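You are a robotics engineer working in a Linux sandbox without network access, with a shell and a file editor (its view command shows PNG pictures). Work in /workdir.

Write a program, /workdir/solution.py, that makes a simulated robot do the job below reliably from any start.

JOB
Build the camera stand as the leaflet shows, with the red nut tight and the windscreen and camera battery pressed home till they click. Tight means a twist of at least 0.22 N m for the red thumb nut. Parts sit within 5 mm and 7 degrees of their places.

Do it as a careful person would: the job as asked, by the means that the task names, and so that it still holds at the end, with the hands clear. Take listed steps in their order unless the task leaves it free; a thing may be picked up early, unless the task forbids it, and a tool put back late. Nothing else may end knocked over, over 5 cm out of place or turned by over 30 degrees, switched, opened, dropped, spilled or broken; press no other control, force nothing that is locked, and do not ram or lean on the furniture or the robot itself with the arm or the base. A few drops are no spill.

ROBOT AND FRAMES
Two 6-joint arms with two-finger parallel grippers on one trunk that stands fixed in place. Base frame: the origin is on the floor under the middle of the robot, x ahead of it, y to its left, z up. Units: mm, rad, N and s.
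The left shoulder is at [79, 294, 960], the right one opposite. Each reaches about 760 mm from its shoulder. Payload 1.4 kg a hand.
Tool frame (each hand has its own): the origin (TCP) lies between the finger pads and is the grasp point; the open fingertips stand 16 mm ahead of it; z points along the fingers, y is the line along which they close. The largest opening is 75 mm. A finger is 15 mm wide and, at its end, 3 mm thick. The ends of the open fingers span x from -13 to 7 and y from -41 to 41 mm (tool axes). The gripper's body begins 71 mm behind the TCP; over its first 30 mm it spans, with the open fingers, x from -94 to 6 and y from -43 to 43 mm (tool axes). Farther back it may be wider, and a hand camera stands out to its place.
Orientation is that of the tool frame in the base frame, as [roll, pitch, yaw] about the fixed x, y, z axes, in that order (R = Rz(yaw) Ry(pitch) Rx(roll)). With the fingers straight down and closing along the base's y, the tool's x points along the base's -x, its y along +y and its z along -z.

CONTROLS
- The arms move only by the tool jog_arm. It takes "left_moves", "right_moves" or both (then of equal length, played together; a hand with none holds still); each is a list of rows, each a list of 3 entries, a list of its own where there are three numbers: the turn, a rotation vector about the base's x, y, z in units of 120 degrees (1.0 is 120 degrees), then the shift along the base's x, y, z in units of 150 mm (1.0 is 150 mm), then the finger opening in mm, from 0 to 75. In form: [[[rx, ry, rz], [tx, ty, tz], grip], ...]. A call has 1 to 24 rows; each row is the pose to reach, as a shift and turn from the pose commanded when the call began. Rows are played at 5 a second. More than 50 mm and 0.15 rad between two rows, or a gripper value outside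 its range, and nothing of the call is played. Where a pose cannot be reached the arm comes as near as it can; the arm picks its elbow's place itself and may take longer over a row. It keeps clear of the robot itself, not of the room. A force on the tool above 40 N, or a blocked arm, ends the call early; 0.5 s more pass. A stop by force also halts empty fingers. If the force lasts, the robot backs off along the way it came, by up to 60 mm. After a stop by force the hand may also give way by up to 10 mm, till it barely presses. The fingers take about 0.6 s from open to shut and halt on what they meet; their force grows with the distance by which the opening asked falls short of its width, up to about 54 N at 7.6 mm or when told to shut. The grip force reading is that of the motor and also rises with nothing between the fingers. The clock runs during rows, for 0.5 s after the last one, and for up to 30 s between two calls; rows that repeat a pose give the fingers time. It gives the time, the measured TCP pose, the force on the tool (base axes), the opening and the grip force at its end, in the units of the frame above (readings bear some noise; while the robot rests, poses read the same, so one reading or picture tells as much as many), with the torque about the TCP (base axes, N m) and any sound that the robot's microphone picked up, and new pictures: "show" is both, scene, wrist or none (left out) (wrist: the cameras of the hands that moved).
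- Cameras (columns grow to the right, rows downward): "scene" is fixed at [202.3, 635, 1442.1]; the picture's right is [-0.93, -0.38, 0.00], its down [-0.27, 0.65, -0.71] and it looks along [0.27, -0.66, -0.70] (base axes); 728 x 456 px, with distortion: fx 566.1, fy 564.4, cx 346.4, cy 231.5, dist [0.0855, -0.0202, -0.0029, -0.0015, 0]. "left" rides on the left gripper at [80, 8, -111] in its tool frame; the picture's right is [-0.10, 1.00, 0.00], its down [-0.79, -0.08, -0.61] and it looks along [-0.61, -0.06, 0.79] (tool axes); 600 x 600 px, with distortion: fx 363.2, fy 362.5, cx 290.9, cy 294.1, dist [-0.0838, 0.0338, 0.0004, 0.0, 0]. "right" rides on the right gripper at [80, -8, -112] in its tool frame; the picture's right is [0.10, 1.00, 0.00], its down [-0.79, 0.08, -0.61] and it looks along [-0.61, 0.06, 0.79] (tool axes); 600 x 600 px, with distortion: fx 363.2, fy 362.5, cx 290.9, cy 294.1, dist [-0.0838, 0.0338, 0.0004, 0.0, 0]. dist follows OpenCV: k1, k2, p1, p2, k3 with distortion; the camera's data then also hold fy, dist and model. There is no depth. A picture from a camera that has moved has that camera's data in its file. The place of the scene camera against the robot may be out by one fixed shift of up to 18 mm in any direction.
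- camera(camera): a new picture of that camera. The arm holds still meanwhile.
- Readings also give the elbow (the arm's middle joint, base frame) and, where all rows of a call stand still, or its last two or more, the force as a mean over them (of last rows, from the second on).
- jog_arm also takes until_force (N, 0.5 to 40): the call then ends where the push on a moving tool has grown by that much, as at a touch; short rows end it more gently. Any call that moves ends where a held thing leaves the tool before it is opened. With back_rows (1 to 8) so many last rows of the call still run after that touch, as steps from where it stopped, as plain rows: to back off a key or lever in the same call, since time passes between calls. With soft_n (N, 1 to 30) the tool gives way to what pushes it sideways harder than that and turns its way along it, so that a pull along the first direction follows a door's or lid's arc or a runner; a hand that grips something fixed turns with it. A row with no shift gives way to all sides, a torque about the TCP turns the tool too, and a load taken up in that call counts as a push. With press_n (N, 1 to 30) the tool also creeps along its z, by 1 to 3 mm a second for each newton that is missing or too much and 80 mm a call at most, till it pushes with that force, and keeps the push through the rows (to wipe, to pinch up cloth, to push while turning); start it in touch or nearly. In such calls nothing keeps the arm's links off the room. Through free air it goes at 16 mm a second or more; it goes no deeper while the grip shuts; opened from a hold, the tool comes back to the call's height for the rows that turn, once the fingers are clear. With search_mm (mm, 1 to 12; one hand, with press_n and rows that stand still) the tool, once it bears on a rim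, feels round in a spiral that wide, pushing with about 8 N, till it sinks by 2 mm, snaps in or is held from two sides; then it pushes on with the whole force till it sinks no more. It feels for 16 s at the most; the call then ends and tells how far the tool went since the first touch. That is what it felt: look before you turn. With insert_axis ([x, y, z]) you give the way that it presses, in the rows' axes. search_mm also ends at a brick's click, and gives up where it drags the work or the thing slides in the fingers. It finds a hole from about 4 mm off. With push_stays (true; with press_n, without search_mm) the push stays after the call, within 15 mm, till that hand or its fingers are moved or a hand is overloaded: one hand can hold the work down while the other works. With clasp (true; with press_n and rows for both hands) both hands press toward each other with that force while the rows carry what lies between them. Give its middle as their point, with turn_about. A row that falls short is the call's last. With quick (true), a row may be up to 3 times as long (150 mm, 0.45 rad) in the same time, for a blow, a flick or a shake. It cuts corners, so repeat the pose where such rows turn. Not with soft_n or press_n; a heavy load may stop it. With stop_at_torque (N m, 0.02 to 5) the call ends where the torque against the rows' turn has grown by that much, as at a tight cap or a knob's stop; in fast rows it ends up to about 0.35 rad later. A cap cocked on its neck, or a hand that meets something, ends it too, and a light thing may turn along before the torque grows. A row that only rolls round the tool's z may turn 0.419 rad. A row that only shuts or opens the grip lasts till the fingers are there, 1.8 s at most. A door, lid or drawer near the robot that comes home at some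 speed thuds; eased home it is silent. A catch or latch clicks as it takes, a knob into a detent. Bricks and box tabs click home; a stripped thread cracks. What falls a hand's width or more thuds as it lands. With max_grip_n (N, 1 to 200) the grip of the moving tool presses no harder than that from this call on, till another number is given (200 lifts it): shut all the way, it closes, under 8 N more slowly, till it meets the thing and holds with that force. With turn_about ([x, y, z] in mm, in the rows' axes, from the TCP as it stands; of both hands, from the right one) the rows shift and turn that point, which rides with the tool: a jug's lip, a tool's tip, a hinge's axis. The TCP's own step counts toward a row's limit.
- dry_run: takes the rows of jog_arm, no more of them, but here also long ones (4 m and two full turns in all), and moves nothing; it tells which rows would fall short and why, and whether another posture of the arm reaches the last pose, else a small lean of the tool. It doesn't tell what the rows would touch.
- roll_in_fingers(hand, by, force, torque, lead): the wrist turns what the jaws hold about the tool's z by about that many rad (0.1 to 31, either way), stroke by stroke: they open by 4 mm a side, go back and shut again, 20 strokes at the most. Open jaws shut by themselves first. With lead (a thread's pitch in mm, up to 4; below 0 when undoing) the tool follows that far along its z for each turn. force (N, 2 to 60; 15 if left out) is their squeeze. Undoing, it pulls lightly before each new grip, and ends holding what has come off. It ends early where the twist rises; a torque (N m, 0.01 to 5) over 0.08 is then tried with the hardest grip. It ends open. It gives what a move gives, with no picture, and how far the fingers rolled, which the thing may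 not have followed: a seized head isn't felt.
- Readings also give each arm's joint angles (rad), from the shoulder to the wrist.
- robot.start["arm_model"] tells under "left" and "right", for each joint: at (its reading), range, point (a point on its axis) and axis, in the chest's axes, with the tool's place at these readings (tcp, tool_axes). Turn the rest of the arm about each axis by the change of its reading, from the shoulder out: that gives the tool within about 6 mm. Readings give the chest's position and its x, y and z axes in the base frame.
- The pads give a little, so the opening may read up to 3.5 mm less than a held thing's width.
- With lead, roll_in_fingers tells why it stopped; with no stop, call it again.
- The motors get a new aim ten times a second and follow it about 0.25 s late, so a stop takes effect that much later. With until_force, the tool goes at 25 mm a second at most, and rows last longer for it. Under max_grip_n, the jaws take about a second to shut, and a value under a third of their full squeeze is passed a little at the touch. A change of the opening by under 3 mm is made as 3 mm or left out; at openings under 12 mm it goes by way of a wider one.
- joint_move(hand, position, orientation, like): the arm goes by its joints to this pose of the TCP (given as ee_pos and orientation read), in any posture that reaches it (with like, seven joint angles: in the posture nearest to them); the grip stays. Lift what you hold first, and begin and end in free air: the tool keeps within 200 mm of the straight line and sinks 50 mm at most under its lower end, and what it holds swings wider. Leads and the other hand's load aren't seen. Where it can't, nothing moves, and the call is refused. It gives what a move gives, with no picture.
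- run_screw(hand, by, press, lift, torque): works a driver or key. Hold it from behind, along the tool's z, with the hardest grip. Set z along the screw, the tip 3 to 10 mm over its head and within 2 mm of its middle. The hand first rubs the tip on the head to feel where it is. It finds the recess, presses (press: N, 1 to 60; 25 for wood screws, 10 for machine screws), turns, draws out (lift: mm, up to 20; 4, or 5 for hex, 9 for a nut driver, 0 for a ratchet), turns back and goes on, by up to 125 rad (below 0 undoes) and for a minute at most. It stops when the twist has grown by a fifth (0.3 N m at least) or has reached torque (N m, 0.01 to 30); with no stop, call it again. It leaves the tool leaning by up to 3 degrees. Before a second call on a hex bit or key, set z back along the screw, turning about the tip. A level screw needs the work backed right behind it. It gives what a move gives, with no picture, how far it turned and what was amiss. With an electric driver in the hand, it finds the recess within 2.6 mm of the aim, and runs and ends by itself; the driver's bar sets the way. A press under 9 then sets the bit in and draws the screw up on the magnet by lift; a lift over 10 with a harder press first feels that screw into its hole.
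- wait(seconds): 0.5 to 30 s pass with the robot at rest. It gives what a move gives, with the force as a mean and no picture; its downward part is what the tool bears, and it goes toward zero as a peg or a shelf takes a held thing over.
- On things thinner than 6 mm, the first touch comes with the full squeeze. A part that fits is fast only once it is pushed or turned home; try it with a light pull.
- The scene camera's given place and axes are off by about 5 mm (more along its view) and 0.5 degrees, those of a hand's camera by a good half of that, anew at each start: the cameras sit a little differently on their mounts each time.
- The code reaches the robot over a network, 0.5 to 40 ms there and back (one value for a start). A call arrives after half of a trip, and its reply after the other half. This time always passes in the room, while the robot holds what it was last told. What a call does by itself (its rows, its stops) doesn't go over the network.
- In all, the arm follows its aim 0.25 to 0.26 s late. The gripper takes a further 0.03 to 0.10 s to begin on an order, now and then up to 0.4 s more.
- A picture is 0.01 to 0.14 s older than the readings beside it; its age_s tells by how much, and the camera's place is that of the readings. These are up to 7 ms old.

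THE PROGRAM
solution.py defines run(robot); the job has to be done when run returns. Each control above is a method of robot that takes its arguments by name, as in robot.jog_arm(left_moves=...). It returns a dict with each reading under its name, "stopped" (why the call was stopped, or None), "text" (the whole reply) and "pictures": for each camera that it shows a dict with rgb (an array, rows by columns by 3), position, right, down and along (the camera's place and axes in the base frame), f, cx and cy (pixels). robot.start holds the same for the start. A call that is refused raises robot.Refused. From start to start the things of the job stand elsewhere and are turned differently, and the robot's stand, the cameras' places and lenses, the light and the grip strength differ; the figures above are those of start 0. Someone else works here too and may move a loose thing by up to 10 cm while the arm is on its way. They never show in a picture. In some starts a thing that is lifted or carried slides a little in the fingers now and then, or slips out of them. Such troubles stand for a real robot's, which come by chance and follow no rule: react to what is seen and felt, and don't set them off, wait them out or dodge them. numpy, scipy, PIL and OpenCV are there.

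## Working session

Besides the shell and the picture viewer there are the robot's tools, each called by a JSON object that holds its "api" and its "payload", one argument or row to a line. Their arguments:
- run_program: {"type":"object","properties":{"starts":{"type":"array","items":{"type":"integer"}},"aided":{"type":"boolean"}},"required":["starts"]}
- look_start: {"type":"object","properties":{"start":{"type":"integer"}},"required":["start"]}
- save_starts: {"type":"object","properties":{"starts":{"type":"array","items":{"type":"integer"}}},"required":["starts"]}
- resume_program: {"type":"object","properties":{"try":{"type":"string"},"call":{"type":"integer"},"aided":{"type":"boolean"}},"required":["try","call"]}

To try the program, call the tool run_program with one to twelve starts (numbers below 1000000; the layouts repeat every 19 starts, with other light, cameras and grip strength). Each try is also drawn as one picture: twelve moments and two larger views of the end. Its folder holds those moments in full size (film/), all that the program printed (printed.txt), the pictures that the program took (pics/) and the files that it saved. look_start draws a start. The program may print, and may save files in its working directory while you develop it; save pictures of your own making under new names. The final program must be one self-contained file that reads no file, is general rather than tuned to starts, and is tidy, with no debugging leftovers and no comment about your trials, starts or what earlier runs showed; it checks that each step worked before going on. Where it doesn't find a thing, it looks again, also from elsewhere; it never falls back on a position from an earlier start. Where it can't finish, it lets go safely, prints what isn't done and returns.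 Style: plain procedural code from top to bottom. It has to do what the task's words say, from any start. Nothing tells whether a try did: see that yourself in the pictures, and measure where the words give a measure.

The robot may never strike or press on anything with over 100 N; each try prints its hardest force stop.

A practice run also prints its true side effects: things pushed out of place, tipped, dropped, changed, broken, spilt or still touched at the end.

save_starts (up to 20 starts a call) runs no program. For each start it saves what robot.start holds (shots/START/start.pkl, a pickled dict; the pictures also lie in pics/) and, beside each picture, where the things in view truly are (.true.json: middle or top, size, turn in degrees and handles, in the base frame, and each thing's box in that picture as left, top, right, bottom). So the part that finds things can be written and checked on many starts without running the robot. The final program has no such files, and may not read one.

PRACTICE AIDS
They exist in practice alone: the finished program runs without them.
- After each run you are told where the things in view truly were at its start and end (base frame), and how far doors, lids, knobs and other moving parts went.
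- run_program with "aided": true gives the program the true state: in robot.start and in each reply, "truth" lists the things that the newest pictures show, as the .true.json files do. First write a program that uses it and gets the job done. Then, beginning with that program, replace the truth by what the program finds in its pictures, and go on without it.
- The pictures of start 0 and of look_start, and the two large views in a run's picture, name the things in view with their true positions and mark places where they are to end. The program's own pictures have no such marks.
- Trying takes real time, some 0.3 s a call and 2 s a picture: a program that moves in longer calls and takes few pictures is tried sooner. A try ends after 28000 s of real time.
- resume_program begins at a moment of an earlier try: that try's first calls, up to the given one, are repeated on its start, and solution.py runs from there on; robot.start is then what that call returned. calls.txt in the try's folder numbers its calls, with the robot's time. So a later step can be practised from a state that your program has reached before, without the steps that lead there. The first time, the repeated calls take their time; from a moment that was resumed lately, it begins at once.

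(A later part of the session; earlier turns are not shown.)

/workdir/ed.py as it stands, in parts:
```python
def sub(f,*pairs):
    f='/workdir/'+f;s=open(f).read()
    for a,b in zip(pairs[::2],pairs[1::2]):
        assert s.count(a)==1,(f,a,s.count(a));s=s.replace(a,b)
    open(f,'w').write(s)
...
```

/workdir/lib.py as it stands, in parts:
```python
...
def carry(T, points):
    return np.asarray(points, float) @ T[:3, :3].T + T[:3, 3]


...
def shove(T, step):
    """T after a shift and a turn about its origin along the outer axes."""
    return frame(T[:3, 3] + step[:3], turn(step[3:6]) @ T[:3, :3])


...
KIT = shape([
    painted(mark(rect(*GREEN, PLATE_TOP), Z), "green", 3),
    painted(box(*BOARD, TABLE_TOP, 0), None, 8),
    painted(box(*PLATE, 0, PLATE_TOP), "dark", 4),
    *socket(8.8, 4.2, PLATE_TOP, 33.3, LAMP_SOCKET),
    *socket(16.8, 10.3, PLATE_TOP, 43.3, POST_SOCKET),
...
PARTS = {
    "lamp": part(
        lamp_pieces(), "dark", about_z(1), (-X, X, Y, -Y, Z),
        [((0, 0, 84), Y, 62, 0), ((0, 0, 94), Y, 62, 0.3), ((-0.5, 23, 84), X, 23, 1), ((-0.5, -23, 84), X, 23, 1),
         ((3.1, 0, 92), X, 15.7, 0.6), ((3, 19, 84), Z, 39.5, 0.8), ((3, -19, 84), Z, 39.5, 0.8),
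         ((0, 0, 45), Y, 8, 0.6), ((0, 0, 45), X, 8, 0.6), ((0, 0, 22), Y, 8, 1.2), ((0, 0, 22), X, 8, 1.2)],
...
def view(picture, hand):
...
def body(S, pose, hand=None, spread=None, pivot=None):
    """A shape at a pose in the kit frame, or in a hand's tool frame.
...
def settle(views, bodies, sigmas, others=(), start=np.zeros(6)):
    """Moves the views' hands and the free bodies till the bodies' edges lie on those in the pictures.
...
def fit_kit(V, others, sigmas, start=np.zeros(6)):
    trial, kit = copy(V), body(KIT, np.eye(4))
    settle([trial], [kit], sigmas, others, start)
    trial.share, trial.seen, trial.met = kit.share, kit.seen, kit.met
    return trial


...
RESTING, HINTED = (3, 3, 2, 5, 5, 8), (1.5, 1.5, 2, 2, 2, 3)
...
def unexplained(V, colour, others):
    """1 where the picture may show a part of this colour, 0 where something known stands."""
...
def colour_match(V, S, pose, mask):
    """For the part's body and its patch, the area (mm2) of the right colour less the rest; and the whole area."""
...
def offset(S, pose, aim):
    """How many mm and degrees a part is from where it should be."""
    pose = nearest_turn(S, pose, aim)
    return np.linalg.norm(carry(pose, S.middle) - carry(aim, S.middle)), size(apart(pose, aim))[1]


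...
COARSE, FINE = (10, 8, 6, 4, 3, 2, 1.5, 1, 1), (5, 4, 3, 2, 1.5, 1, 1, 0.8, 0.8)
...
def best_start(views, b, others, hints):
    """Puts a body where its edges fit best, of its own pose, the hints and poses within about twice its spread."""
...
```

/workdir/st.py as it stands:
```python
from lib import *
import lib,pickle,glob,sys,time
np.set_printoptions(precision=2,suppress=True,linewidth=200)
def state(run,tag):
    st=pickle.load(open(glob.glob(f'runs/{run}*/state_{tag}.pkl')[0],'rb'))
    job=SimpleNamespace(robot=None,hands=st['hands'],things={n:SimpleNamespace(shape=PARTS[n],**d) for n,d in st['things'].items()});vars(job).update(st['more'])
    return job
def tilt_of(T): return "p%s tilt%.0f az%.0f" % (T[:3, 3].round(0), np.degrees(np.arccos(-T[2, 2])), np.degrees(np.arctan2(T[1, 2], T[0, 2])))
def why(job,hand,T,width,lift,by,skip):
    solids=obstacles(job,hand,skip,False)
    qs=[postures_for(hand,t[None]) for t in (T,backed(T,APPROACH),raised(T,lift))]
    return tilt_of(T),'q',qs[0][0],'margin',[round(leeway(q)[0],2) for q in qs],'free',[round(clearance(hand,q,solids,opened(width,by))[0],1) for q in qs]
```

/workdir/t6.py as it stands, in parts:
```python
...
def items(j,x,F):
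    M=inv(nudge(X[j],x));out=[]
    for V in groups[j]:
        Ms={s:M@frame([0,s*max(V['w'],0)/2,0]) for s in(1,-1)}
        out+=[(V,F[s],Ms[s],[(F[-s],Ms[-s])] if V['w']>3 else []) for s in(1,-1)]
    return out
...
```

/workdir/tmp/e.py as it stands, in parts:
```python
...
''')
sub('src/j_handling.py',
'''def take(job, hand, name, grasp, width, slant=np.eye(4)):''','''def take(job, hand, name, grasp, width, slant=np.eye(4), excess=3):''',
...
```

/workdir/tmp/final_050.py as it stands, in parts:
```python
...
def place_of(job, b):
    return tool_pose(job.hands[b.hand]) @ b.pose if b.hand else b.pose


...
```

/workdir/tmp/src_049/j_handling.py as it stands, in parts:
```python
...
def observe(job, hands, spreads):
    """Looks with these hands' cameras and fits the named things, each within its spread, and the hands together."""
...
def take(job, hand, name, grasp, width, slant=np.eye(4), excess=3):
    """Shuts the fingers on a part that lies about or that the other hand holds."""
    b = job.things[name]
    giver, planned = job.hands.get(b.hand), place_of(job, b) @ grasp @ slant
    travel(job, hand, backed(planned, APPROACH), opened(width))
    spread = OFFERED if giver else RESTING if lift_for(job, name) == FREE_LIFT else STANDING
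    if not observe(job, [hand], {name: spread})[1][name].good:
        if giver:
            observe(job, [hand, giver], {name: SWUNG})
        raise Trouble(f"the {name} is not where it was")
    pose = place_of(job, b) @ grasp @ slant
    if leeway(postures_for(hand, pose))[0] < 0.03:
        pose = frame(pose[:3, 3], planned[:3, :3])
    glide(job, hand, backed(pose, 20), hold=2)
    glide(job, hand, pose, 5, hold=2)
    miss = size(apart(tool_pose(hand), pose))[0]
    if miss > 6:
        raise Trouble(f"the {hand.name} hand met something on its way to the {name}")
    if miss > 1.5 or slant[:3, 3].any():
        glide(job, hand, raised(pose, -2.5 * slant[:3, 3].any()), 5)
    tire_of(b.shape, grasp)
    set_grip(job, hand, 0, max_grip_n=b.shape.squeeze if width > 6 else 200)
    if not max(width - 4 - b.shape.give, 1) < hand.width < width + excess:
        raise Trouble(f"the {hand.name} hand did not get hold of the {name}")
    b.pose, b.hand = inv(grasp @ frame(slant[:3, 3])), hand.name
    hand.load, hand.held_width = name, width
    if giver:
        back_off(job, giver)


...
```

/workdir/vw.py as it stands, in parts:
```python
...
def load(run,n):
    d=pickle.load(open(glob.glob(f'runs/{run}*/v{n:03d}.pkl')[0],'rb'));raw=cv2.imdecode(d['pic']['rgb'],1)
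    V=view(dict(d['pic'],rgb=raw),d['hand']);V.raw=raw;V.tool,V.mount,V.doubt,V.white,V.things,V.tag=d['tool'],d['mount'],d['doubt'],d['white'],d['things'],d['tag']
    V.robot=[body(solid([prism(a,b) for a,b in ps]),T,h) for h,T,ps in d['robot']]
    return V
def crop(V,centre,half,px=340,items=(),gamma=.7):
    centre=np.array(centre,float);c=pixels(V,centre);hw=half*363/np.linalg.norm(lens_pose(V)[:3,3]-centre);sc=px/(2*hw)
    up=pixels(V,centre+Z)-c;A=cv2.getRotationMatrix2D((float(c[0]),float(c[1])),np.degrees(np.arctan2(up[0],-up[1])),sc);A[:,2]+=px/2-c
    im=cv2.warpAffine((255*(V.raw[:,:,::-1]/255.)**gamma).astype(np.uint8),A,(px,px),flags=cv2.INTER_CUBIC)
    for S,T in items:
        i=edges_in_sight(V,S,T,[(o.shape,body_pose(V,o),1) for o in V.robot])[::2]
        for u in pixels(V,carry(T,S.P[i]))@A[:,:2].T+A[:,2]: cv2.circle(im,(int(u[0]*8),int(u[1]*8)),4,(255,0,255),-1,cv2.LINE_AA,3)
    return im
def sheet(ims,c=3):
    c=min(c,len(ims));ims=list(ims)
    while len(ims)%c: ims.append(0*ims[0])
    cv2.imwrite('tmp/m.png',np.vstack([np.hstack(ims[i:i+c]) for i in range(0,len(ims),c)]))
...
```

```bash
cd /workdir && cat > t.py <<'E'
from vw import *
from st import state
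import json
job=state('049_start143','battery');W=load('049_start143',107)
d=json.load(open('runs/050_start162/pics/404_right.json'));print({k:v for k,v in d.items() if k not in('right','down')})
raw=cv2.imread('runs/050_start162/pics/404_right.png')[:,:,::-1].copy()
V=view(dict(d,rgb=raw),'right');V.raw=raw;V.tool,V.mount,V.robot=W.tool,W.mount,W.robot
V.doubt=np.diag(np.r_[8,8,8,.04,.04,.04]**2)
others=[body(PARTS[m],t[2]) for m,t in W.things.items() if m!='battery']
ch=np.random.default_rng(0)
best=max((fit_kit(V,others,(14,10,7,5,3,2,1.5,1,1),ch.multivariate_normal(np.zeros(6),V.doubt)) for _ in range(40)),key=lambda t:t.met-.5*t.seen)
print('kit',best.share,best.seen,best.went);V=best;V.doubt=W.doubt
V.white=np.median(raw[100:200,200:400].reshape(-1,3),0)
S=PARTS['battery'];T0=job.things['battery'].pose;ims=[]
for k in range(6):
    T=shove(T0,ch.normal(size=6)*[1.2,1.2,1,.02,.02,.03])
    b=body(S,T,None,RESTING,None);oth=[body(KIT,np.eye(4)),*others];best_start([V],b,oth,[]);U=copy(V);settle([U],[b],FINE,oth)
    c,p,a=colour_match(V,S,b.pose,unexplained(V,S.colour,others))
    print('share %.2f seen %d'%(b.share,b.seen),np.round(offset(S,b.pose,T0),1),carry(b.pose,S.middle),'match %.2f area %d'%(c/max(a,1),a))
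    ims.append(crop(V,carry(T0,S.middle),70,330,[(S,b.pose),(KIT,np.eye(4))]))
sheet(ims[:3])
E
python t.py
```

```text
{'position': [399.2, -280.8, 855.6], 'along': [0.945, 0.0803, -0.3171], 'f': 363.2, 'cx': 290.9, 'cy': 294.1, 'fy': 362.5, 'dist': [-0.0838, 0.0338, 0.0004, 0.0, 0], 'model': 'radial', 'age_s': 0.037}
kit 0.9281914893617021 376 [ 9.17  5.92  0.38 -0.   -0.04 -0.  ]
share 1.00 seen 27 [18.3 10.4] [  42.83 -270.49   -1.75] match 0.00 area 0
share 1.00 seen 26 [18.5 11.1] [  42.65 -270.44   -1.78] match 0.00 area 0
share 1.00 seen 26 [18.8 10.7] [  42.23 -270.76   -1.8 ] match -1.00 area 2
share 1.00 seen 26 [18.7 11.6] [  42.4  -270.52   -1.81] match -0.25 area 0
share 1.00 seen 27 [18.4 11.2] [  42.94 -270.75   -2.3 ] match -1.00 area 2
share 1.00 seen 26 [17.4 11.8] [  44.92 -270.72   -3.6 ] match 0.00 area 0
```

View /workdir/tmp/m.png

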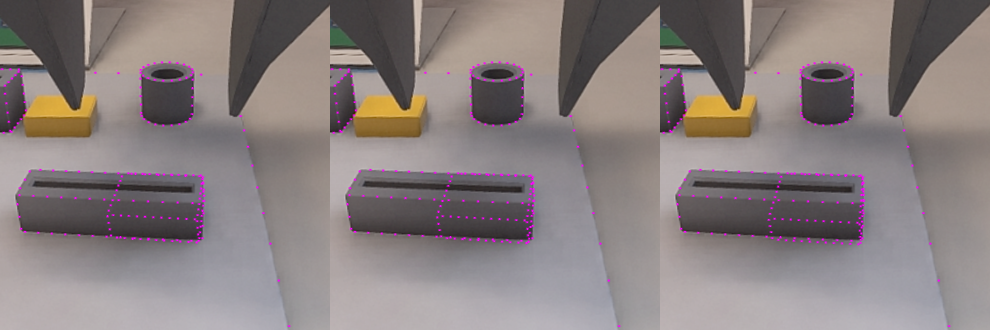

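```bash
cd /workdir && python - <<'E'
from ed import *
sub('src/j_handling.py','''    giver, planned = job.hands.get(b.hand), place_of(job, b) @ grasp @ slant
''','''    giver, known, planned = job.hands.get(b.hand), b.pose, place_of(job, b) @ grasp @ slant
''','''    if not observe(job, [hand], {name: spread})[1][name].good:
        if giver:''','''    if not observe(job, [hand], {name: spread})[1][name].good or not giver and offset(b.shape, b.pose, known)[0] > 8:
        if giver:''')
E
python mk.py && python lint.py; rm -rf tmp/src_051; cp -r src tmp/src_051; cat src/i_grasps.py | sed -n 1,135p
```

```text
unused global run
attrs never read set()
no docstring []


# ---------------------------------------------------------------- choosing grasps

FINGERTIP, APPROACH, REGRASP, FREE_LIFT = 15.7, 45.0, 3.0, 30.0

# The least leeway in the joints (rad) and room (mm) for a grasp that is planned, and for one that is already made.
PLANNED, MADE = (0.07, 3.5), (0.02, 2.0)


def backed(T, length):
    return T @ frame((0, 0, -length))


def opened(width, by=15):
    return min(width + by, WIDEST)


def grasps_of(S):
    """The tool poses, in the part's frame, in which the fingers hold the part and touch it nowhere else."""
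    if not hasattr(S, "grasps"):
        rows = []
        for point, axis, width, cost in S.grips:
            across = np.roll(axis, 1)
            middle = frame(point, np.c_[np.cross(axis, across), axis, across])
            shut, wide = gripper(width + 1), gripper(opened(width))
            for angle, flip, (beyond, extra) in product(range(0, 360, 15), (0, 180), ((13, 0), (8, 0.2), (3, 0.7))):
                T = backed(middle @ spin(Y, angle) @ spin(Z, flip), FINGERTIP - beyond)
                points = carry(inv(T), S.skin[::2])
                passed = np.vstack([points, points + 20 * Z])
                if distance(shut, points).min() > 0 and distance(wide, passed).min() > 2.5:
                    rows.append((T, width, cost + extra))
        S.grasps = grasp_list(*zip(*rows))
    return S.grasps


def grasp_list(poses, widths, costs, limits=PLANNED):
    return SimpleNamespace(poses=np.array(poses), widths=np.array(widths, float), costs=np.array(costs, float),
                           limits=limits)


def tire_of(S, grasp):
    """Makes a grasp dearer each time that it is used, so that the hands never go round in circles."""
    grasps = grasps_of(S)
    grasps.costs += 1.5 * np.any([alike(grasps.poses, T @ grasp, 12, 10) for T in S.turns], 0)


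def lowest(tools):
    return (tools[:, 2, :3] @ OUTERMOST.T).min(1) + tools[:, 2, 3]


def tool_costs(hand, tools, widths, lift, solids, by=15, limits=PLANNED):
    """What it costs to come to these tool poses from behind and to rise from them; inf where it cannot be done."""
    costs = np.full(len(tools), np.inf)
    i = np.flatnonzero((tools[:, 2, 2] < 0.5) & (lowest(tools) > TABLE_TOP))
    postures = [postures_for(hand, T) for T in (tools[i], backed(tools[i], APPROACH), raised(tools[i], lift))]
    margin = np.min([leeway(q) for q in postures], 0)
    postures.append((2 * postures[0] + postures[1]) / 3)
    for width in set(widths[i[margin > limits[0]]]):
        for k in batches(np.flatnonzero((margin > limits[0]) & (widths[i] == width)), 400):
            if solids is None:
                free = room(spread_over(tools[i[k]], gripper(opened(width, by)).corners), [])
            else:
                free = np.min([clearance(hand, q[k], solids, opened(width, by)) for q in postures]
                              + [clearance(hand, postures[0][k], solids, width) + 3], 0)
            costs[i[k]] = np.where(free > limits[1], np.interp(margin[k], (0.07, 0.15, 0.3), (1.4, 0.45, 0))
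                                   + 0.2 * np.maximum(0, 7 - free), np.inf)
    for T in hand.shunned:
        costs += 2.5 * alike(tools, T, 60, 22)
    return costs + 0.6 * np.maximum(0, 0.2 + SIDE[hand.name] * tools[:, 1, 2])


def access(hand, S, grasps, pose, lift, solids=None, by=15):
    """What each grasp costs with the part at this pose, and the turn of the part that suits it best."""
    turns = np.array(S.turns)
    tools = (pose @ turns[:, None] @ grasps.poses).reshape(-1, 4, 4)
    costs = tool_costs(hand, tools, np.tile(grasps.widths, len(turns)), lift, solids, by, grasps.limits)
    costs = costs.reshape(len(turns), -1)
    return costs.min(0), turns[costs.argmin(0)]


def is_due(job, name):
    """Whether all the parts that come before this one are in."""
    return job.done >= set(list(PARTS)[:list(PARTS).index(name)])


def seat_of(job, name):
    S = PARTS[name]
    return S.seat if S.base == "kit" else job.things[S.base].pose @ S.seat


def lift_for(job, name):
    """How far a part has to rise to be clear of its holder or its seat."""
    S, pose = PARTS[name], job.things[name].pose
    if S.holder and np.linalg.norm(carry(pose, S.middle)[:2] - S.holder[:2]) < 10 and abs(pose[2, 2]) > 0.9:
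        return S.holder[3] + 18
    if is_due(job, name) and offset(S, pose, seat_of(job, name))[0] < S.depth + 5:
        return S.depth + 18
    return FREE_LIFT


def free_spots(job, name, count):
    """Level spots on the plate or the board that are far from all else, the best first."""
    left, reach = job.hands["left"], min(PARTS[name].radius, 50) + 6
    spots = level_grid(BOARD, 10, 0).reshape(-1, 3)
    spots[:, 2] = ground(spots)
    spots = spots[within(PLATE, spots, -reach) | (within(BOARD, spots, -reach) & ~within(PLATE, spots, reach))]
    free = room(spots[:, None] + np.outer([15, 60, 120, 170], Z), obstacles(job, left, (name,), False), 110, False)
    out_of_the_way = np.linalg.norm(carry(kit_pose(left), spots)[:, :2] - (370, 0), axis=1)
    score, found = np.where(free > 0.6 * reach, free - 0.25 * out_of_the_way, -np.inf), []
    while len(found) < count and score.max() > -np.inf:
        found.append(spots[score.argmax()])
        score[np.linalg.norm(spots - found[-1], axis=1) < 440 / count] = -np.inf
    return found


def resting_poses(job, name, rests, count=4):
    """Poses in which the part lies on level ground at a free spot."""
    poses = [frame(spot) @ T @ rest for spot in free_spots(job, name, count) for rest in rests for T in about_z(12)]
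    points = spread_over(np.reshape(poses, (-1, 4, 4)), PARTS[name].skin[::8])
    free = room(points, obstacles(job, job.hands["left"], (name,), False), floor=False)
    sunk = (ground(points, 3) - points[..., 2]).max(1)
    return [pose for pose, fits in zip(poses, (free > 10) & (sunk < 1)) if fits]


def meeting_poses(job, S):
    """Poses over the table in which a part might be passed from hand to hand."""
    chance, count = np.random.default_rng(0), 40000
    poses = np.tile(np.eye(4), (count, 1, 1))
    poses[:, :3, :3] = Rotation.random(count, chance).as_matrix()
    poses[:, :3, 3] = chance.uniform((-155, -240, 60), (-70, 240, 220), (count, 3))
    poses[:, 1, 3] -= kit_pose(job.hands["left"])[1, 3]
    return poses @ frame(-S.middle)
```

{"api": "run_program", "payload": {
  "starts": [166,167,168,169,170,171,172,173,174,175,176,177]
}}

```text
start 166: the program ran to its end; ended at 870 s after 371 calls; force stops 0; side effects: none; picture: runs/051_start166/film.png
truly, at the start (base frame, mm): silver post middle [603.0, 275.0, 839.0], turned -90.0 degrees; blue camera arm middle [523.0, 285.0, 755.0], turned -179.0 degrees; black camera middle [364.0, 96.0, 774.0], turned -60.0 degrees; small lamp middle [564.0, -78.0, 757.0], turned -155.0 degrees; white diffuser middle [528.0, -155.0, 770.0], turned -90.0 degrees; silver microphone middle [618.0, -170.0, 789.0], turned -90.0 degrees; red thumb nut middle [345.0, 242.0, 756.0], turned 16.0 degrees; yellow camera battery middle [419.0, -192.0, 751.0], turned 81.0 degrees; orange windscreen middle [368.0, 170.0, 759.0], turned 129.0 degrees; stand plate middle [498.0, 100.0, 767.0], turned -90.0 degrees; grey kit board middle [508.0, 100.0, 755.0], turned -90.0 degrees
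truly, at the end (base frame, mm): silver post middle [559.0, 100.0, 847.0], turned -90.0 degrees; blue camera arm middle [513.0, 100.0, 923.0], turned -90.0 degrees; black camera middle [477.0, 101.0, 933.0], turned -90.0 degrees; small lamp middle [559.0, 176.0, 805.0], turned -88.0 degrees; white diffuser middle [553.0, 176.0, 845.0], turned -88.0 degrees; silver microphone middle [560.0, 24.0, 797.0], turned -86.0 degrees; red thumb nut middle [557.0, 100.0, 939.0], turned 35.0 degrees; yellow camera battery middle [477.0, 101.0, 959.0], turned 89.0 degrees; orange windscreen middle [560.0, 24.0, 836.0], turned 50.0 degrees
The camera stand is built.

start 167: the program ran to its end; ended at 1064 s after 460 calls; force stops 0; side effects: none; picture: runs/051_start167/film.png
truly, at the start (base frame, mm): silver post middle [553.0, 225.0, 839.0], turned -90.0 degrees; blue camera arm middle [547.0, 338.0, 755.0], turned -91.0 degrees; black camera middle [358.0, -115.0, 776.0], turned -90.0 degrees; small lamp middle [589.0, -63.0, 757.0], turned -123.0 degrees; white diffuser middle [478.0, -205.0, 770.0], turned -90.0 degrees; silver microphone middle [568.0, -220.0, 789.0], turned -90.0 degrees; red thumb nut middle [453.0, 203.0, 756.0], turned 37.0 degrees; yellow camera battery middle [358.0, -306.0, 746.0], turned -145.0 degrees; orange windscreen middle [303.0, -38.0, 759.0], turned -49.0 degrees; stand plate middle [448.0, 50.0, 767.0], turned -90.0 degrees; grey kit board middle [458.0, 50.0, 755.0], turned -90.0 degrees
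truly, at the end (base frame, mm): silver post middle [509.0, 50.0, 847.0], turned -90.0 degrees; blue camera arm middle [463.0, 51.0, 923.0], turned -91.0 degrees; black camera middle [427.0, 51.0, 933.0], turned -91.0 degrees; small lamp middle [510.0, 126.0, 805.0], turned -89.0 degrees; white diffuser middle [504.0, 126.0, 845.0], turned -89.0 degrees; silver microphone middle [510.0, -26.0, 797.0], turned -49.0 degrees; red thumb nut middle [508.0, 50.0, 939.0], turned 40.0 degrees; yellow camera battery middle [427.0, 51.0, 959.0], turned -90.0 degrees; orange windscreen middle [510.0, -26.0, 836.0], turned 77.0 degrees
[126] the diffuser does not enter its seat
The camera stand is built.

start 168: the program ran to its end; ended at 984 s after 422 calls; force stops 0; side effects: none; picture: runs/051_start168/film.png
truly, at the start (base frame, mm): silver post middle [553.0, 175.0, 839.0], turned -90.0 degrees; blue camera arm middle [547.0, 284.0, 755.0], turned 97.0 degrees; black camera middle [292.0, 21.0, 774.0], turned -178.0 degrees; small lamp middle [581.0, -177.0, 757.0], turned -176.0 degrees; white diffuser middle [478.0, -255.0, 770.0], turned -90.0 degrees; silver microphone middle [568.0, -270.0, 789.0], turned -90.0 degrees; red thumb nut middle [417.0, 138.0, 756.0], turned -88.0 degrees; yellow camera battery middle [426.0, -234.0, 751.0], turned -35.0 degrees; orange windscreen middle [401.0, -142.0, 759.0], turned -19.0 degrees
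truly, at the end (base frame, mm): silver post middle [509.0, 1.0, 847.0], turned -90.0 degrees; blue camera arm middle [463.0, 3.0, 923.0], turned -91.0 degrees; black camera middle [428.0, 4.0, 934.0], turned -91.0 degrees; small lamp middle [510.0, 76.0, 805.0], turned -91.0 degrees; white diffuser middle [503.0, 76.0, 845.0], turned -91.0 degrees; silver microphone middle [510.0, -76.0, 797.0], turned -91.0 degrees; red thumb nut middle [508.0, 3.0, 939.0], turned -105.0 degrees; yellow camera battery middle [438.0, 5.0, 968.0], turned -91.0 degrees; orange windscreen middle [510.0, -76.0, 836.0], turned -180.0 degrees
The camera stand is built.

start 169: the program ran to its end; ended at 1145 s after 468 calls; force stops 0; side effects: none; picture: runs/051_start169/film.png
truly, at the start (base frame, mm): silver post middle [553.0, 125.0, 839.0], turned -90.0 degrees; blue camera arm middle [497.0, 185.0, 755.0], turned 0.0 degrees; black camera middle [289.0, 42.0, 774.0], turned 11.0 degrees; small lamp middle [578.0, -230.0, 757.0], turned 177.0 degrees; white diffuser middle [478.0, -305.0, 770.0], turned -90.0 degrees; silver microphone middle [568.0, -320.0, 789.0], turned -90.0 degrees; red thumb nut middle [302.0, 101.0, 756.0], turned -36.0 degrees; yellow camera battery middle [565.0, -387.0, 746.0], turned 90.0 degrees; orange windscreen middle [459.0, -222.0, 759.0], turned 148.0 degrees; stand plate middle [448.0, -50.0, 767.0], turned -90.0 degrees; grey kit board middle [458.0, -50.0, 755.0], turned -90.0 degrees
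truly, at the end (base frame, mm): silver post middle [509.0, -50.0, 847.0], turned -90.0 degrees; blue camera arm middle [462.0, -50.0, 923.0], turned -91.0 degrees; black camera middle [427.0, -50.0, 933.0], turned -91.0 degrees; small lamp middle [509.0, 26.0, 805.0], turned -91.0 degrees; white diffuser middle [503.0, 26.0, 845.0], turned -91.0 degrees; silver microphone middle [510.0, -126.0, 797.0], turned -91.0 degrees; red thumb nut middle [507.0, -50.0, 939.0], turned -4.0 degrees; yellow camera battery middle [426.0, -50.0, 960.0], turned 89.0 degrees; orange windscreen middle [510.0, -126.0, 836.0], turned 61.0 degrees
[362] the nut does not sit in its place
[411] the battery is not where it was
The camera stand is built.

start 170: the program ran to its end; ended at 1089 s after 423 calls; force stops 0; side effects: none; picture: runs/051_start170/film.png
truly, at the start (base frame, mm): silver post middle [603.0, 175.0, 839.0], turned -90.0 degrees; blue camera arm middle [504.0, 239.0, 755.0], turned 155.0 degrees; black camera middle [372.0, -71.0, 774.0], turned -18.0 degrees; small lamp middle [638.0, 65.0, 757.0], turned -23.0 degrees; white diffuser middle [528.0, -255.0, 770.0], turned -90.0 degrees; silver microphone middle [618.0, -270.0, 789.0], turned -90.0 degrees; red thumb nut middle [542.0, 138.0, 756.0], turned -102.0 degrees; yellow camera battery middle [478.0, -209.0, 751.0], turned 34.0 degrees; orange windscreen middle [361.0, -173.0, 759.0], turned 150.0 degrees
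truly, at the end (base frame, mm): silver post middle [559.0, 0.0, 847.0], turned -90.0 degrees; blue camera arm middle [513.0, 0.0, 923.0], turned -90.0 degrees; black camera middle [477.0, 0.0, 933.0], turned -90.0 degrees; small lamp middle [559.0, 76.0, 805.0], turned -93.0 degrees; white diffuser middle [553.0, 76.0, 845.0], turned -93.0 degrees; silver microphone middle [560.0, -76.0, 797.0], turned -74.0 degrees; red thumb nut middle [557.0, 0.0, 939.0], turned -113.0 degrees; yellow camera battery middle [477.0, 0.0, 959.0], turned -92.0 degrees; orange windscreen middle [560.0, -76.0, 836.0], turned 45.0 degrees
[226] the arm is not where it was
The camera stand is built.

start 171: the program ran to its end; ended at 1016 s after 400 calls; force stops 0; side effects: none; picture: runs/051_start171/film.png
truly, at the start (base frame, mm): silver post middle [603.0, 175.0, 839.0], turned -90.0 degrees; blue camera arm middle [506.0, 303.0, 755.0], turned -9.0 degrees; black camera middle [357.0, 54.0, 774.0], turned 93.0 degrees; small lamp middle [638.0, -52.0, 757.0], turned 3.0 degrees; white diffuser middle [528.0, -255.0, 770.0], turned -90.0 degrees; silver microphone middle [618.0, -270.0, 789.0], turned -90.0 degrees; red thumb nut middle [419.0, 189.0, 756.0], turned -26.0 degrees; yellow camera battery middle [570.0, -352.0, 746.0], turned -163.0 degrees; orange windscreen middle [337.0, -110.0, 760.0], turned -77.0 degrees; stand plate middle [498.0, 0.0, 767.0], turned -90.0 degrees; grey kit board middle [508.0, 0.0, 755.0], turned -90.0 degrees
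truly, at the end (base frame, mm): silver post middle [559.0, 0.0, 847.0], turned -90.0 degrees; blue camera arm middle [513.0, 0.0, 923.0], turned -91.0 degrees; black camera middle [477.0, 1.0, 933.0], turned -90.0 degrees; small lamp middle [559.0, 76.0, 805.0], turned -91.0 degrees; white diffuser middle [553.0, 77.0, 845.0], turned -91.0 degrees; silver microphone middle [560.0, -76.0, 797.0], turned -89.0 degrees; red thumb nut middle [557.0, 0.0, 939.0], turned -10.0 degrees; yellow camera battery middle [477.0, 1.0, 959.0], turned 91.0 degrees; orange windscreen middle [560.0, -76.0, 836.0], turned -173.0 degrees
The camera stand is built.

start 172: the program ran to its end; ended at 968 s after 401 calls; force stops 0; side effects: none; picture: runs/051_start172/film.png
truly, at the start (base frame, mm): silver post middle [553.0, 175.0, 839.0], turned -90.0 degrees; blue camera arm middle [508.0, 363.0, 753.0], turned -172.0 degrees; black camera middle [395.0, -182.0, 775.0], turned -6.0 degrees; small lamp middle [587.0, -120.0, 757.0], turned 35.0 degrees; white diffuser middle [478.0, -255.0, 770.0], turned -90.0 degrees; silver microphone middle [568.0, -270.0, 789.0], turned -90.0 degrees; red thumb nut middle [304.0, 15.0, 756.0], turned 109.0 degrees; yellow camera battery middle [455.0, -325.0, 748.0], turned -77.0 degrees; orange windscreen middle [314.0, -86.0, 759.0], turned -120.0 degrees; stand plate middle [448.0, 0.0, 767.0], turned -90.0 degrees; grey kit board middle [458.0, 0.0, 755.0], turned -90.0 degrees
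truly, at the end (base frame, mm): silver post middle [509.0, 0.0, 847.0], turned -90.0 degrees; blue camera arm middle [463.0, 0.0, 923.0], turned -90.0 degrees; black camera middle [427.0, 0.0, 933.0], turned -90.0 degrees; small lamp middle [509.0, 76.0, 805.0], turned -92.0 degrees; white diffuser middle [502.0, 76.0, 845.0], turned -92.0 degrees; silver microphone middle [510.0, -76.0, 797.0], turned -90.0 degrees; red thumb nut middle [507.0, 0.0, 939.0], turned 114.0 degrees; yellow camera battery middle [427.0, 0.0, 959.0], turned -90.0 degrees; orange windscreen middle [510.0, -76.0, 836.0], turned 91.0 degrees
The camera stand is built.

start 173: the program ran to its end; ended at 938 s after 395 calls; force stops 0; side effects: none; picture: runs/051_start173/film.png
truly, at the start (base frame, mm): silver post middle [603.0, 275.0, 839.0], turned -90.0 degrees; blue camera arm middle [577.0, 376.0, 755.0], turned -173.0 degrees; black camera middle [363.0, -56.0, 774.0], turned -101.0 degrees; small lamp middle [635.0, -12.0, 757.0], turned -26.0 degrees; white diffuser middle [528.0, -155.0, 770.0], turned -90.0 degrees; silver microphone middle [618.0, -170.0, 789.0], turned -90.0 degrees; red thumb nut middle [357.0, 239.0, 756.0], turned -43.0 degrees; yellow camera battery middle [498.0, -289.0, 746.0], turned 54.0 degrees; orange windscreen middle [364.0, 110.0, 759.0], turned 1.0 degrees; stand plate middle [498.0, 100.0, 767.0], turned -90.0 degrees; grey kit board middle [508.0, 100.0, 755.0], turned -90.0 degrees
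truly, at the end (base frame, mm): silver post middle [559.0, 100.0, 847.0], turned -90.0 degrees; blue camera arm middle [513.0, 100.0, 923.0], turned -90.0 degrees; black camera middle [477.0, 100.0, 933.0], turned -90.0 degrees; small lamp middle [559.0, 176.0, 805.0], turned -90.0 degrees; white diffuser middle [553.0, 176.0, 845.0], turned -90.0 degrees; silver microphone middle [560.0, 24.0, 797.0], turned -60.0 degrees; red thumb nut middle [557.0, 100.0, 939.0], turned -15.0 degrees; yellow camera battery middle [477.0, 100.0, 959.0], turned 90.0 degrees; orange windscreen middle [560.0, 24.0, 836.0], turned 52.0 degrees
[350] the battery is not where it was
The camera stand is built.

start 174: the program ran to its end; ended at 1116 s after 470 calls; force stops 0; side effects: none; picture: runs/051_start174/film.png
truly, at the start (base frame, mm): silver post middle [553.0, 275.0, 839.0], turned -90.0 degrees; blue camera arm middle [398.0, 380.0, 755.0], turned 92.0 degrees; black camera middle [392.0, -80.0, 775.0], turned 61.0 degrees; small lamp middle [569.0, 120.0, 757.0], turned 150.0 degrees; white diffuser middle [478.0, -155.0, 770.0], turned -90.0 degrees; silver microphone middle [568.0, -170.0, 789.0], turned -90.0 degrees; red thumb nut middle [427.0, 247.0, 756.0], turned 136.0 degrees; yellow camera battery middle [562.0, -276.0, 746.0], turned 118.0 degrees; orange windscreen middle [293.0, 59.0, 759.0], turned -147.0 degrees; stand plate middle [448.0, 100.0, 767.0], turned -90.0 degrees; grey kit board middle [458.0, 100.0, 755.0], turned -90.0 degrees
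truly, at the end (base frame, mm): silver post middle [509.0, 100.0, 847.0], turned -90.0 degrees; blue camera arm middle [463.0, 99.0, 923.0], turned -90.0 degrees; black camera middle [428.0, 99.0, 933.0], turned -89.0 degrees; small lamp middle [509.0, 176.0, 805.0], turned -90.0 degrees; white diffuser middle [503.0, 176.0, 845.0], turned -90.0 degrees; silver microphone middle [510.0, 24.0, 797.0], turned -86.0 degrees; red thumb nut middle [507.0, 99.0, 939.0], turned 59.0 degrees; yellow camera battery middle [427.0, 99.0, 959.0], turned 91.0 degrees; orange windscreen middle [510.0, 24.0, 836.0], turned -177.0 degrees; stand plate middle [448.0, 100.0, 767.0], turned -90.0 degrees; grey kit board middle [458.0, 100.0, 755.0], turned -90.0 degrees
[450] the left arm does not get through
The camera stand is built.

start 175: the program ran to its end; ended at 972 s after 420 calls; force stops 0; side effects: none; picture: runs/051_start175/film.png
truly, at the start (base frame, mm): silver post middle [553.0, 225.0, 839.0], turned -90.0 degrees; blue camera arm middle [476.0, 265.0, 755.0], turned -12.0 degrees; black camera middle [305.0, 123.0, 774.0], turned 52.0 degrees; small lamp middle [570.0, -60.0, 757.0], turned 79.0 degrees; white diffuser middle [478.0, -205.0, 770.0], turned -90.0 degrees; silver microphone middle [568.0, -220.0, 789.0], turned -90.0 degrees; red thumb nut middle [298.0, 224.0, 756.0], turned -122.0 degrees; yellow camera battery middle [376.0, -258.0, 751.0], turned 32.0 degrees; orange windscreen middle [326.0, -70.0, 759.0], turned -60.0 degrees; stand plate middle [448.0, 50.0, 767.0], turned -90.0 degrees; grey kit board middle [458.0, 50.0, 755.0], turned -90.0 degrees
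truly, at the end (base frame, mm): silver post middle [509.0, 50.0, 847.0], turned -90.0 degrees; blue camera arm middle [463.0, 50.0, 923.0], turned -90.0 degrees; black camera middle [427.0, 50.0, 933.0], turned -91.0 degrees; small lamp middle [509.0, 126.0, 805.0], turned -91.0 degrees; white diffuser middle [503.0, 127.0, 845.0], turned -92.0 degrees; silver microphone middle [510.0, -26.0, 797.0], turned -74.0 degrees; red thumb nut middle [507.0, 50.0, 939.0], turned -131.0 degrees; yellow camera battery middle [427.0, 50.0, 959.0], turned 88.0 degrees; orange windscreen middle [510.0, -26.0, 836.0], turned 46.0 degrees
[25] the lamp slipped out of the right hand
The camera stand is built.

start 176: the program ran to its end; ended at 929 s after 391 calls; force stops 0; side effects: none; picture: runs/051_start176/film.png
truly, at the start (base frame, mm): silver post middle [603.0, 125.0, 839.0], turned -90.0 degrees; blue camera arm middle [553.0, 255.0, 755.0], turned 141.0 degrees; black camera middle [441.0, -211.0, 775.0], turned -26.0 degrees; small lamp middle [603.0, -230.0, 797.0], turned -90.0 degrees; white diffuser middle [528.0, -305.0, 770.0], turned -90.0 degrees; silver microphone middle [618.0, -320.0, 789.0], turned -90.0 degrees; red thumb nut middle [373.0, -107.0, 756.0], turned -105.0 degrees; yellow camera battery middle [464.0, -341.0, 751.0], turned 153.0 degrees; orange windscreen middle [354.0, -227.0, 759.0], turned -57.0 degrees; stand plate middle [498.0, -50.0, 767.0], turned -90.0 degrees; grey kit board middle [508.0, -50.0, 755.0], turned -90.0 degrees
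truly, at the end (base frame, mm): silver post middle [559.0, -50.0, 847.0], turned -90.0 degrees; blue camera arm middle [512.0, -50.0, 923.0], turned -91.0 degrees; black camera middle [477.0, -50.0, 933.0], turned -91.0 degrees; small lamp middle [559.0, 26.0, 805.0], turned -92.0 degrees; white diffuser middle [552.0, 26.0, 845.0], turned -92.0 degrees; silver microphone middle [560.0, -126.0, 797.0], turned -46.0 degrees; red thumb nut middle [557.0, -50.0, 939.0], turned 176.0 degrees; yellow camera battery middle [477.0, -50.0, 959.0], turned 88.0 degrees; orange windscreen middle [560.0, -126.0, 836.0], turned -171.0 degrees
The camera stand is built.

start 177: the program ran to its end; ended at 930 s after 380 calls; force stops 0; side effects: none; picture: runs/051_start177/film.png
truly, at the start (base frame, mm): silver post middle [553.0, 275.0, 839.0], turned -90.0 degrees; blue camera arm middle [408.0, 429.0, 754.0], turned -172.0 degrees; black camera middle [291.0, 38.0, 774.0], turned -161.0 degrees; small lamp middle [594.0, 152.0, 757.0], turned -13.0 degrees; white diffuser middle [478.0, -155.0, 770.0], turned -90.0 degrees; silver microphone middle [568.0, -170.0, 789.0], turned -90.0 degrees; red thumb nut middle [300.0, 191.0, 756.0], turned -31.0 degrees; yellow camera battery middle [369.0, -220.0, 749.0], turned 46.0 degrees; orange windscreen middle [299.0, 104.0, 759.0], turned 86.0 degrees; stand plate middle [448.0, 100.0, 767.0], turned -90.0 degrees; grey kit board middle [458.0, 100.0, 755.0], turned -90.0 degrees
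truly, at the end (base frame, mm): silver post middle [509.0, 99.0, 847.0], turned -90.0 degrees; blue camera arm middle [463.0, 98.0, 923.0], turned -90.0 degrees; black camera middle [427.0, 98.0, 933.0], turned -90.0 degrees; small lamp middle [509.0, 176.0, 805.0], turned -89.0 degrees; white diffuser middle [503.0, 176.0, 845.0], turned -89.0 degrees; silver microphone middle [510.0, 24.0, 797.0], turned -90.0 degrees; red thumb nut middle [507.0, 99.0, 939.0], turned -27.0 degrees; yellow camera battery middle [427.0, 98.0, 960.0], turned 90.0 degrees; orange windscreen middle [510.0, 24.0, 836.0], turned 43.0 degrees
[328] the battery is not where it was
The camera stand is built.
```

```bash
cd /workdir; awk '/STATE battery/{p=1} p' runs/051_start168/log.txt | cut -c1-230 | tail -62
```

```text
[354 859s] STATE battery 354
[354 859s] make_sure battery [695] [-1.0, 1.0] calls 0 changed False
[354 859s] take battery right w25.0 slant[0. 0. 0.]0 p[ -16.2 -225.8   17.2] tilt0 az160 grasp [-11.7   0.   27. ] [1. 0. 0.]
[357 868s] o108 r kit0.75 (-0.3 0.8 0.3|-0.1 0.0 0.1) battery 1.00/92 (-0.2 -0.4 0.6|-1.4 0.5 -0.0)
[362 874s] o109 r kit0.85 (0.1 0.1 -0.8|0.0 -0.0 -0.0) battery 0.80/76 (0.4 -0.1 -0.3|-0.1 -1.1 -0.2)
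[362 874s] put_in battery p[-30.7   1.6 229.2] tilt68 az-2
[366 885s] o111 r kit0.00 (-1.5 0.8 0.0|-0.1 0.1 0.2) l kit0.83 (0.8 1.3 -0.6|0.1 0.1 0.1) camera 0.80/529 (-0.0 -0.1 -0.1|-0.0 -0.0 0.1) battery 0.75/142 (-0.5 0.0 1.2|-0.5 0.1 -0.2)
[366 885s] misfit 24 (8.7 -2.0 -14.3|0.2 -10.3 -4.9) F [-0.9 -0.6  1. ]
[368 891s] home_in 2 (-0.3 0.1 0.4|-0.2 -0.5 -0.2)
[370 891s] o113 r kit0.00 (-0.6 0.1 -0.4|-0.1 0.0 0.1) l kit0.84 (0.6 0.9 0.1|-0.0 0.0 0.1) camera 0.91/338 (0.0 -0.0 0.1|-0.1 0.1 0.3) battery 0.68/117 (-3.0 0.1 3.9|0.4 6.1 -0.2)
[370 891s] misfit 24 (-1.4 0.5 0.7|0.1 1.5 -2.0) F [-2.3 -4.4 -0.2]
[372 896s] home_in 2 (-0.2 -0.5 -0.9|-0.1 0.2 0.2)
[374 896s] o115 r kit0.00 (-0.3 0.2 -0.3|-0.0 0.0 0.1) l kit0.85 (0.2 0.6 0.1|0.0 0.0 0.1) camera 0.90/346 (0.0 -0.1 0.0|-0.0 -0.0 0.0) battery 0.60/120 (-0.5 -0.1 -0.4|-0.5 1.7 0.1)
[374 896s] misfit 24 (-1.1 -0.5 -2.0|0.5 4.0 -0.3) F [-0.6 -0.1  2.3]
[376 902s] home_in 2 (-0.1 -0.0 0.4|0.2 -0.3 0.1)
[378 902s] o117 r kit0.00 (-1.0 0.6 -0.3|-0.1 0.1 0.1) l kit0.85 (0.3 0.5 0.0|-0.0 0.0 0.0) camera 0.92/337 (0.1 -0.1 -0.0|-0.0 -0.0 0.1) battery 0.64/111 (0.3 -0.0 0.1|0.1 -1.7 0.2)
[378 902s] misfit 24 (-1.1 -0.3 0.6|0.0 1.0 0.3) F [-0.4  0.6  2. ]
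[380 907s]   lean 2 tip [-15.5   2.  214.1] F [-2.4 -0.7  7.4]
[381 908s]   lean 4 tip [-16.7   2.1 214. ] F [-0.6 -1.8  2.2]
[382 910s]   lean 6 tip [-17.8   2.3 213.1] F [2.2 3.9 5.8]
[383 912s]   lean 8 tip [-18.2   2.  212.2] F [-0.9 -2.5  6.3]
[384 913s]   lean 10 tip [-18.6   1.5 211.3] F [-0.6 -1.  10.3]
[385 915s]   lean 12 tip [-18.7   0.6 209.9] F [-1.2 -1.7 13.2]
[386 917s]   lean 14 tip [-19.2   0.9 208.7] F [-1.1 -0.7 16.4]
[387 919s]   lean 16 tip [-19.4   0.8 207.9] F [-1.7 -2.  17.7]
[388 920s]   lean 16 tip [-20.2  -0.1 205.6] F [-1.4 -1.5 19.6]
[389 922s]   lean 16 tip [-20.2  -0.8 203.5] F [-2.  -0.8 20.7]
[390 923s]   lean 18 tip [-19.8  -0.7 202.8] F [-2.3 -1.4 20.2]
[391 925s]   lean 18 tip [-20.3  -1.1 200.6] F [-1.7 -1.1 20.7]
[392 926s]   lean 20 tip [-20.3  -1.1 200.2] F [-1.3  0.3 23. ]
[393 928s]   lean 22 tip [-20.6  -0.9 199.6] F [-0.9  0.1 22.4]
[394 929s]   lean 24 tip [-21.2  -0.9 198.7] F [-0.6 -1.6 24.6]
[395 931s]   lean 26 tip [-21.7  -1.  197.6] F [-0.6 -0.8 28.2]
[396 933s]   lean 28 tip [-22.2  -0.8 196.9] F [ 0.1 -0.8 29.5]
[398 939s] sink 20 reached -1.7 (3.9 0.2 13.3|0.1 -3.7 -0.4) F [-2.2 -2.4  6.7]
[400 939s] o119 r kit0.00 (-0.8 -0.0 0.5|-0.1 0.0 0.0) l kit0.83 (-0.0 0.1 -0.2|-0.1 0.1 -0.0) camera 0.90/359 (0.2 -0.0 0.0|0.0 -0.2 -0.2) battery 0.81/47 (0.1 0.1 -0.1|1.0 -0.9 -0.2)
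[400 939s] misfit 0 (-2.5 0.3 -13.8|1.1 -0.5 -0.6) F [-2.2 -2.4  6.7]
[400 939s] let_go F [-2.2 -2.4  6.7] slack (-5.1 -0.5 -15.2|-1.8 3.5 1.3)
[404 943s] o121 r kit0.00 (-0.6 -0.2 -1.2|-0.2 0.2 0.1) l kit0.80 (-0.0 0.0 0.2|-0.0 0.0 -0.0) camera 0.84/366 (0.0 0.2 0.3|-0.2 0.1 0.5) battery 0.69/97 (0.5 -0.1 -0.6|0.2 -1.4 0.4)
[404 943s] press_home battery
[407 952s] o122 r kit0.75 (0.4 -0.9 0.2|-0.1 -0.0 -0.1) camera 0.83/292 (-0.2 -0.1 -0.1|-0.2 0.3 -0.1) battery 0.68/72 (0.5 -0.4 0.3|-0.2 -1.1 -0.2)
[409 958s] home_in 2 (-0.2 0.5 -0.3|-0.0 0.1 -0.0)
[409 958s]   lean 2 tip [-21.7  -0.3 232.6] F [3.4 4.6 2.1]
[410 960s]   lean 5 tip [-24.1  -1.6 228.9] F [1.6 1.4 1.6]
[411 962s]   lean 8 tip [-26.6  -3.4 223. ] F [-1.6 -0.8  1.4]
[412 964s]   lean 11 tip [-26.6  -2.2 220.8] F [-4.3 -2.3  9.7]
[413 965s]   lean 14 tip [-27.2  -1.6 219.8] F [-1.7 -0.4 16.9]
[414 967s]   lean 17 tip [-27.   -1.1 219.2] F [-3.6 -0.6 19.1]
[415 969s]   lean 20 tip [-27.5  -1.1 217.4] F [-6.1 -2.3 22.3]
[416 970s]   lean 23 tip [-27.8  -1.5 213.7] F [-6.9 -2.3 22.9]
[417 972s]   lean 26 tip [-28.4  -1.8 210.7] F [-7.5 -2.8 27.1]
[421 978s] o123 r kit0.79 (-0.6 0.4 0.9|0.1 0.0 0.1) camera 0.82/298 (-0.1 0.3 -0.6|-0.2 0.3 0.1) battery 0.74/57 (0.1 0.3 -0.5|-0.1 0.4 0.1)
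[421 978s] DONE battery offset 2.5 mm 2.3 deg
[422 984s] STATE end 422
[422 984s] END real 1787 s
```

```bash
cd /workdir && cat > t.py <<'E'
from vw import *
ims=[];tag='051_start168'
for n in (111,113,117,119,121,110,116,118,122,123):
    V=load(tag,n);C=V.things['camera'][2];B=V.things['battery'][2]
    ims.append(crop(V,carry(C,58*Z),48,250,[(PARTS['camera'],C),(PARTS['battery'],B)]))
sheet(ims,5)
E
python t.py
```

```text
(no output)
```

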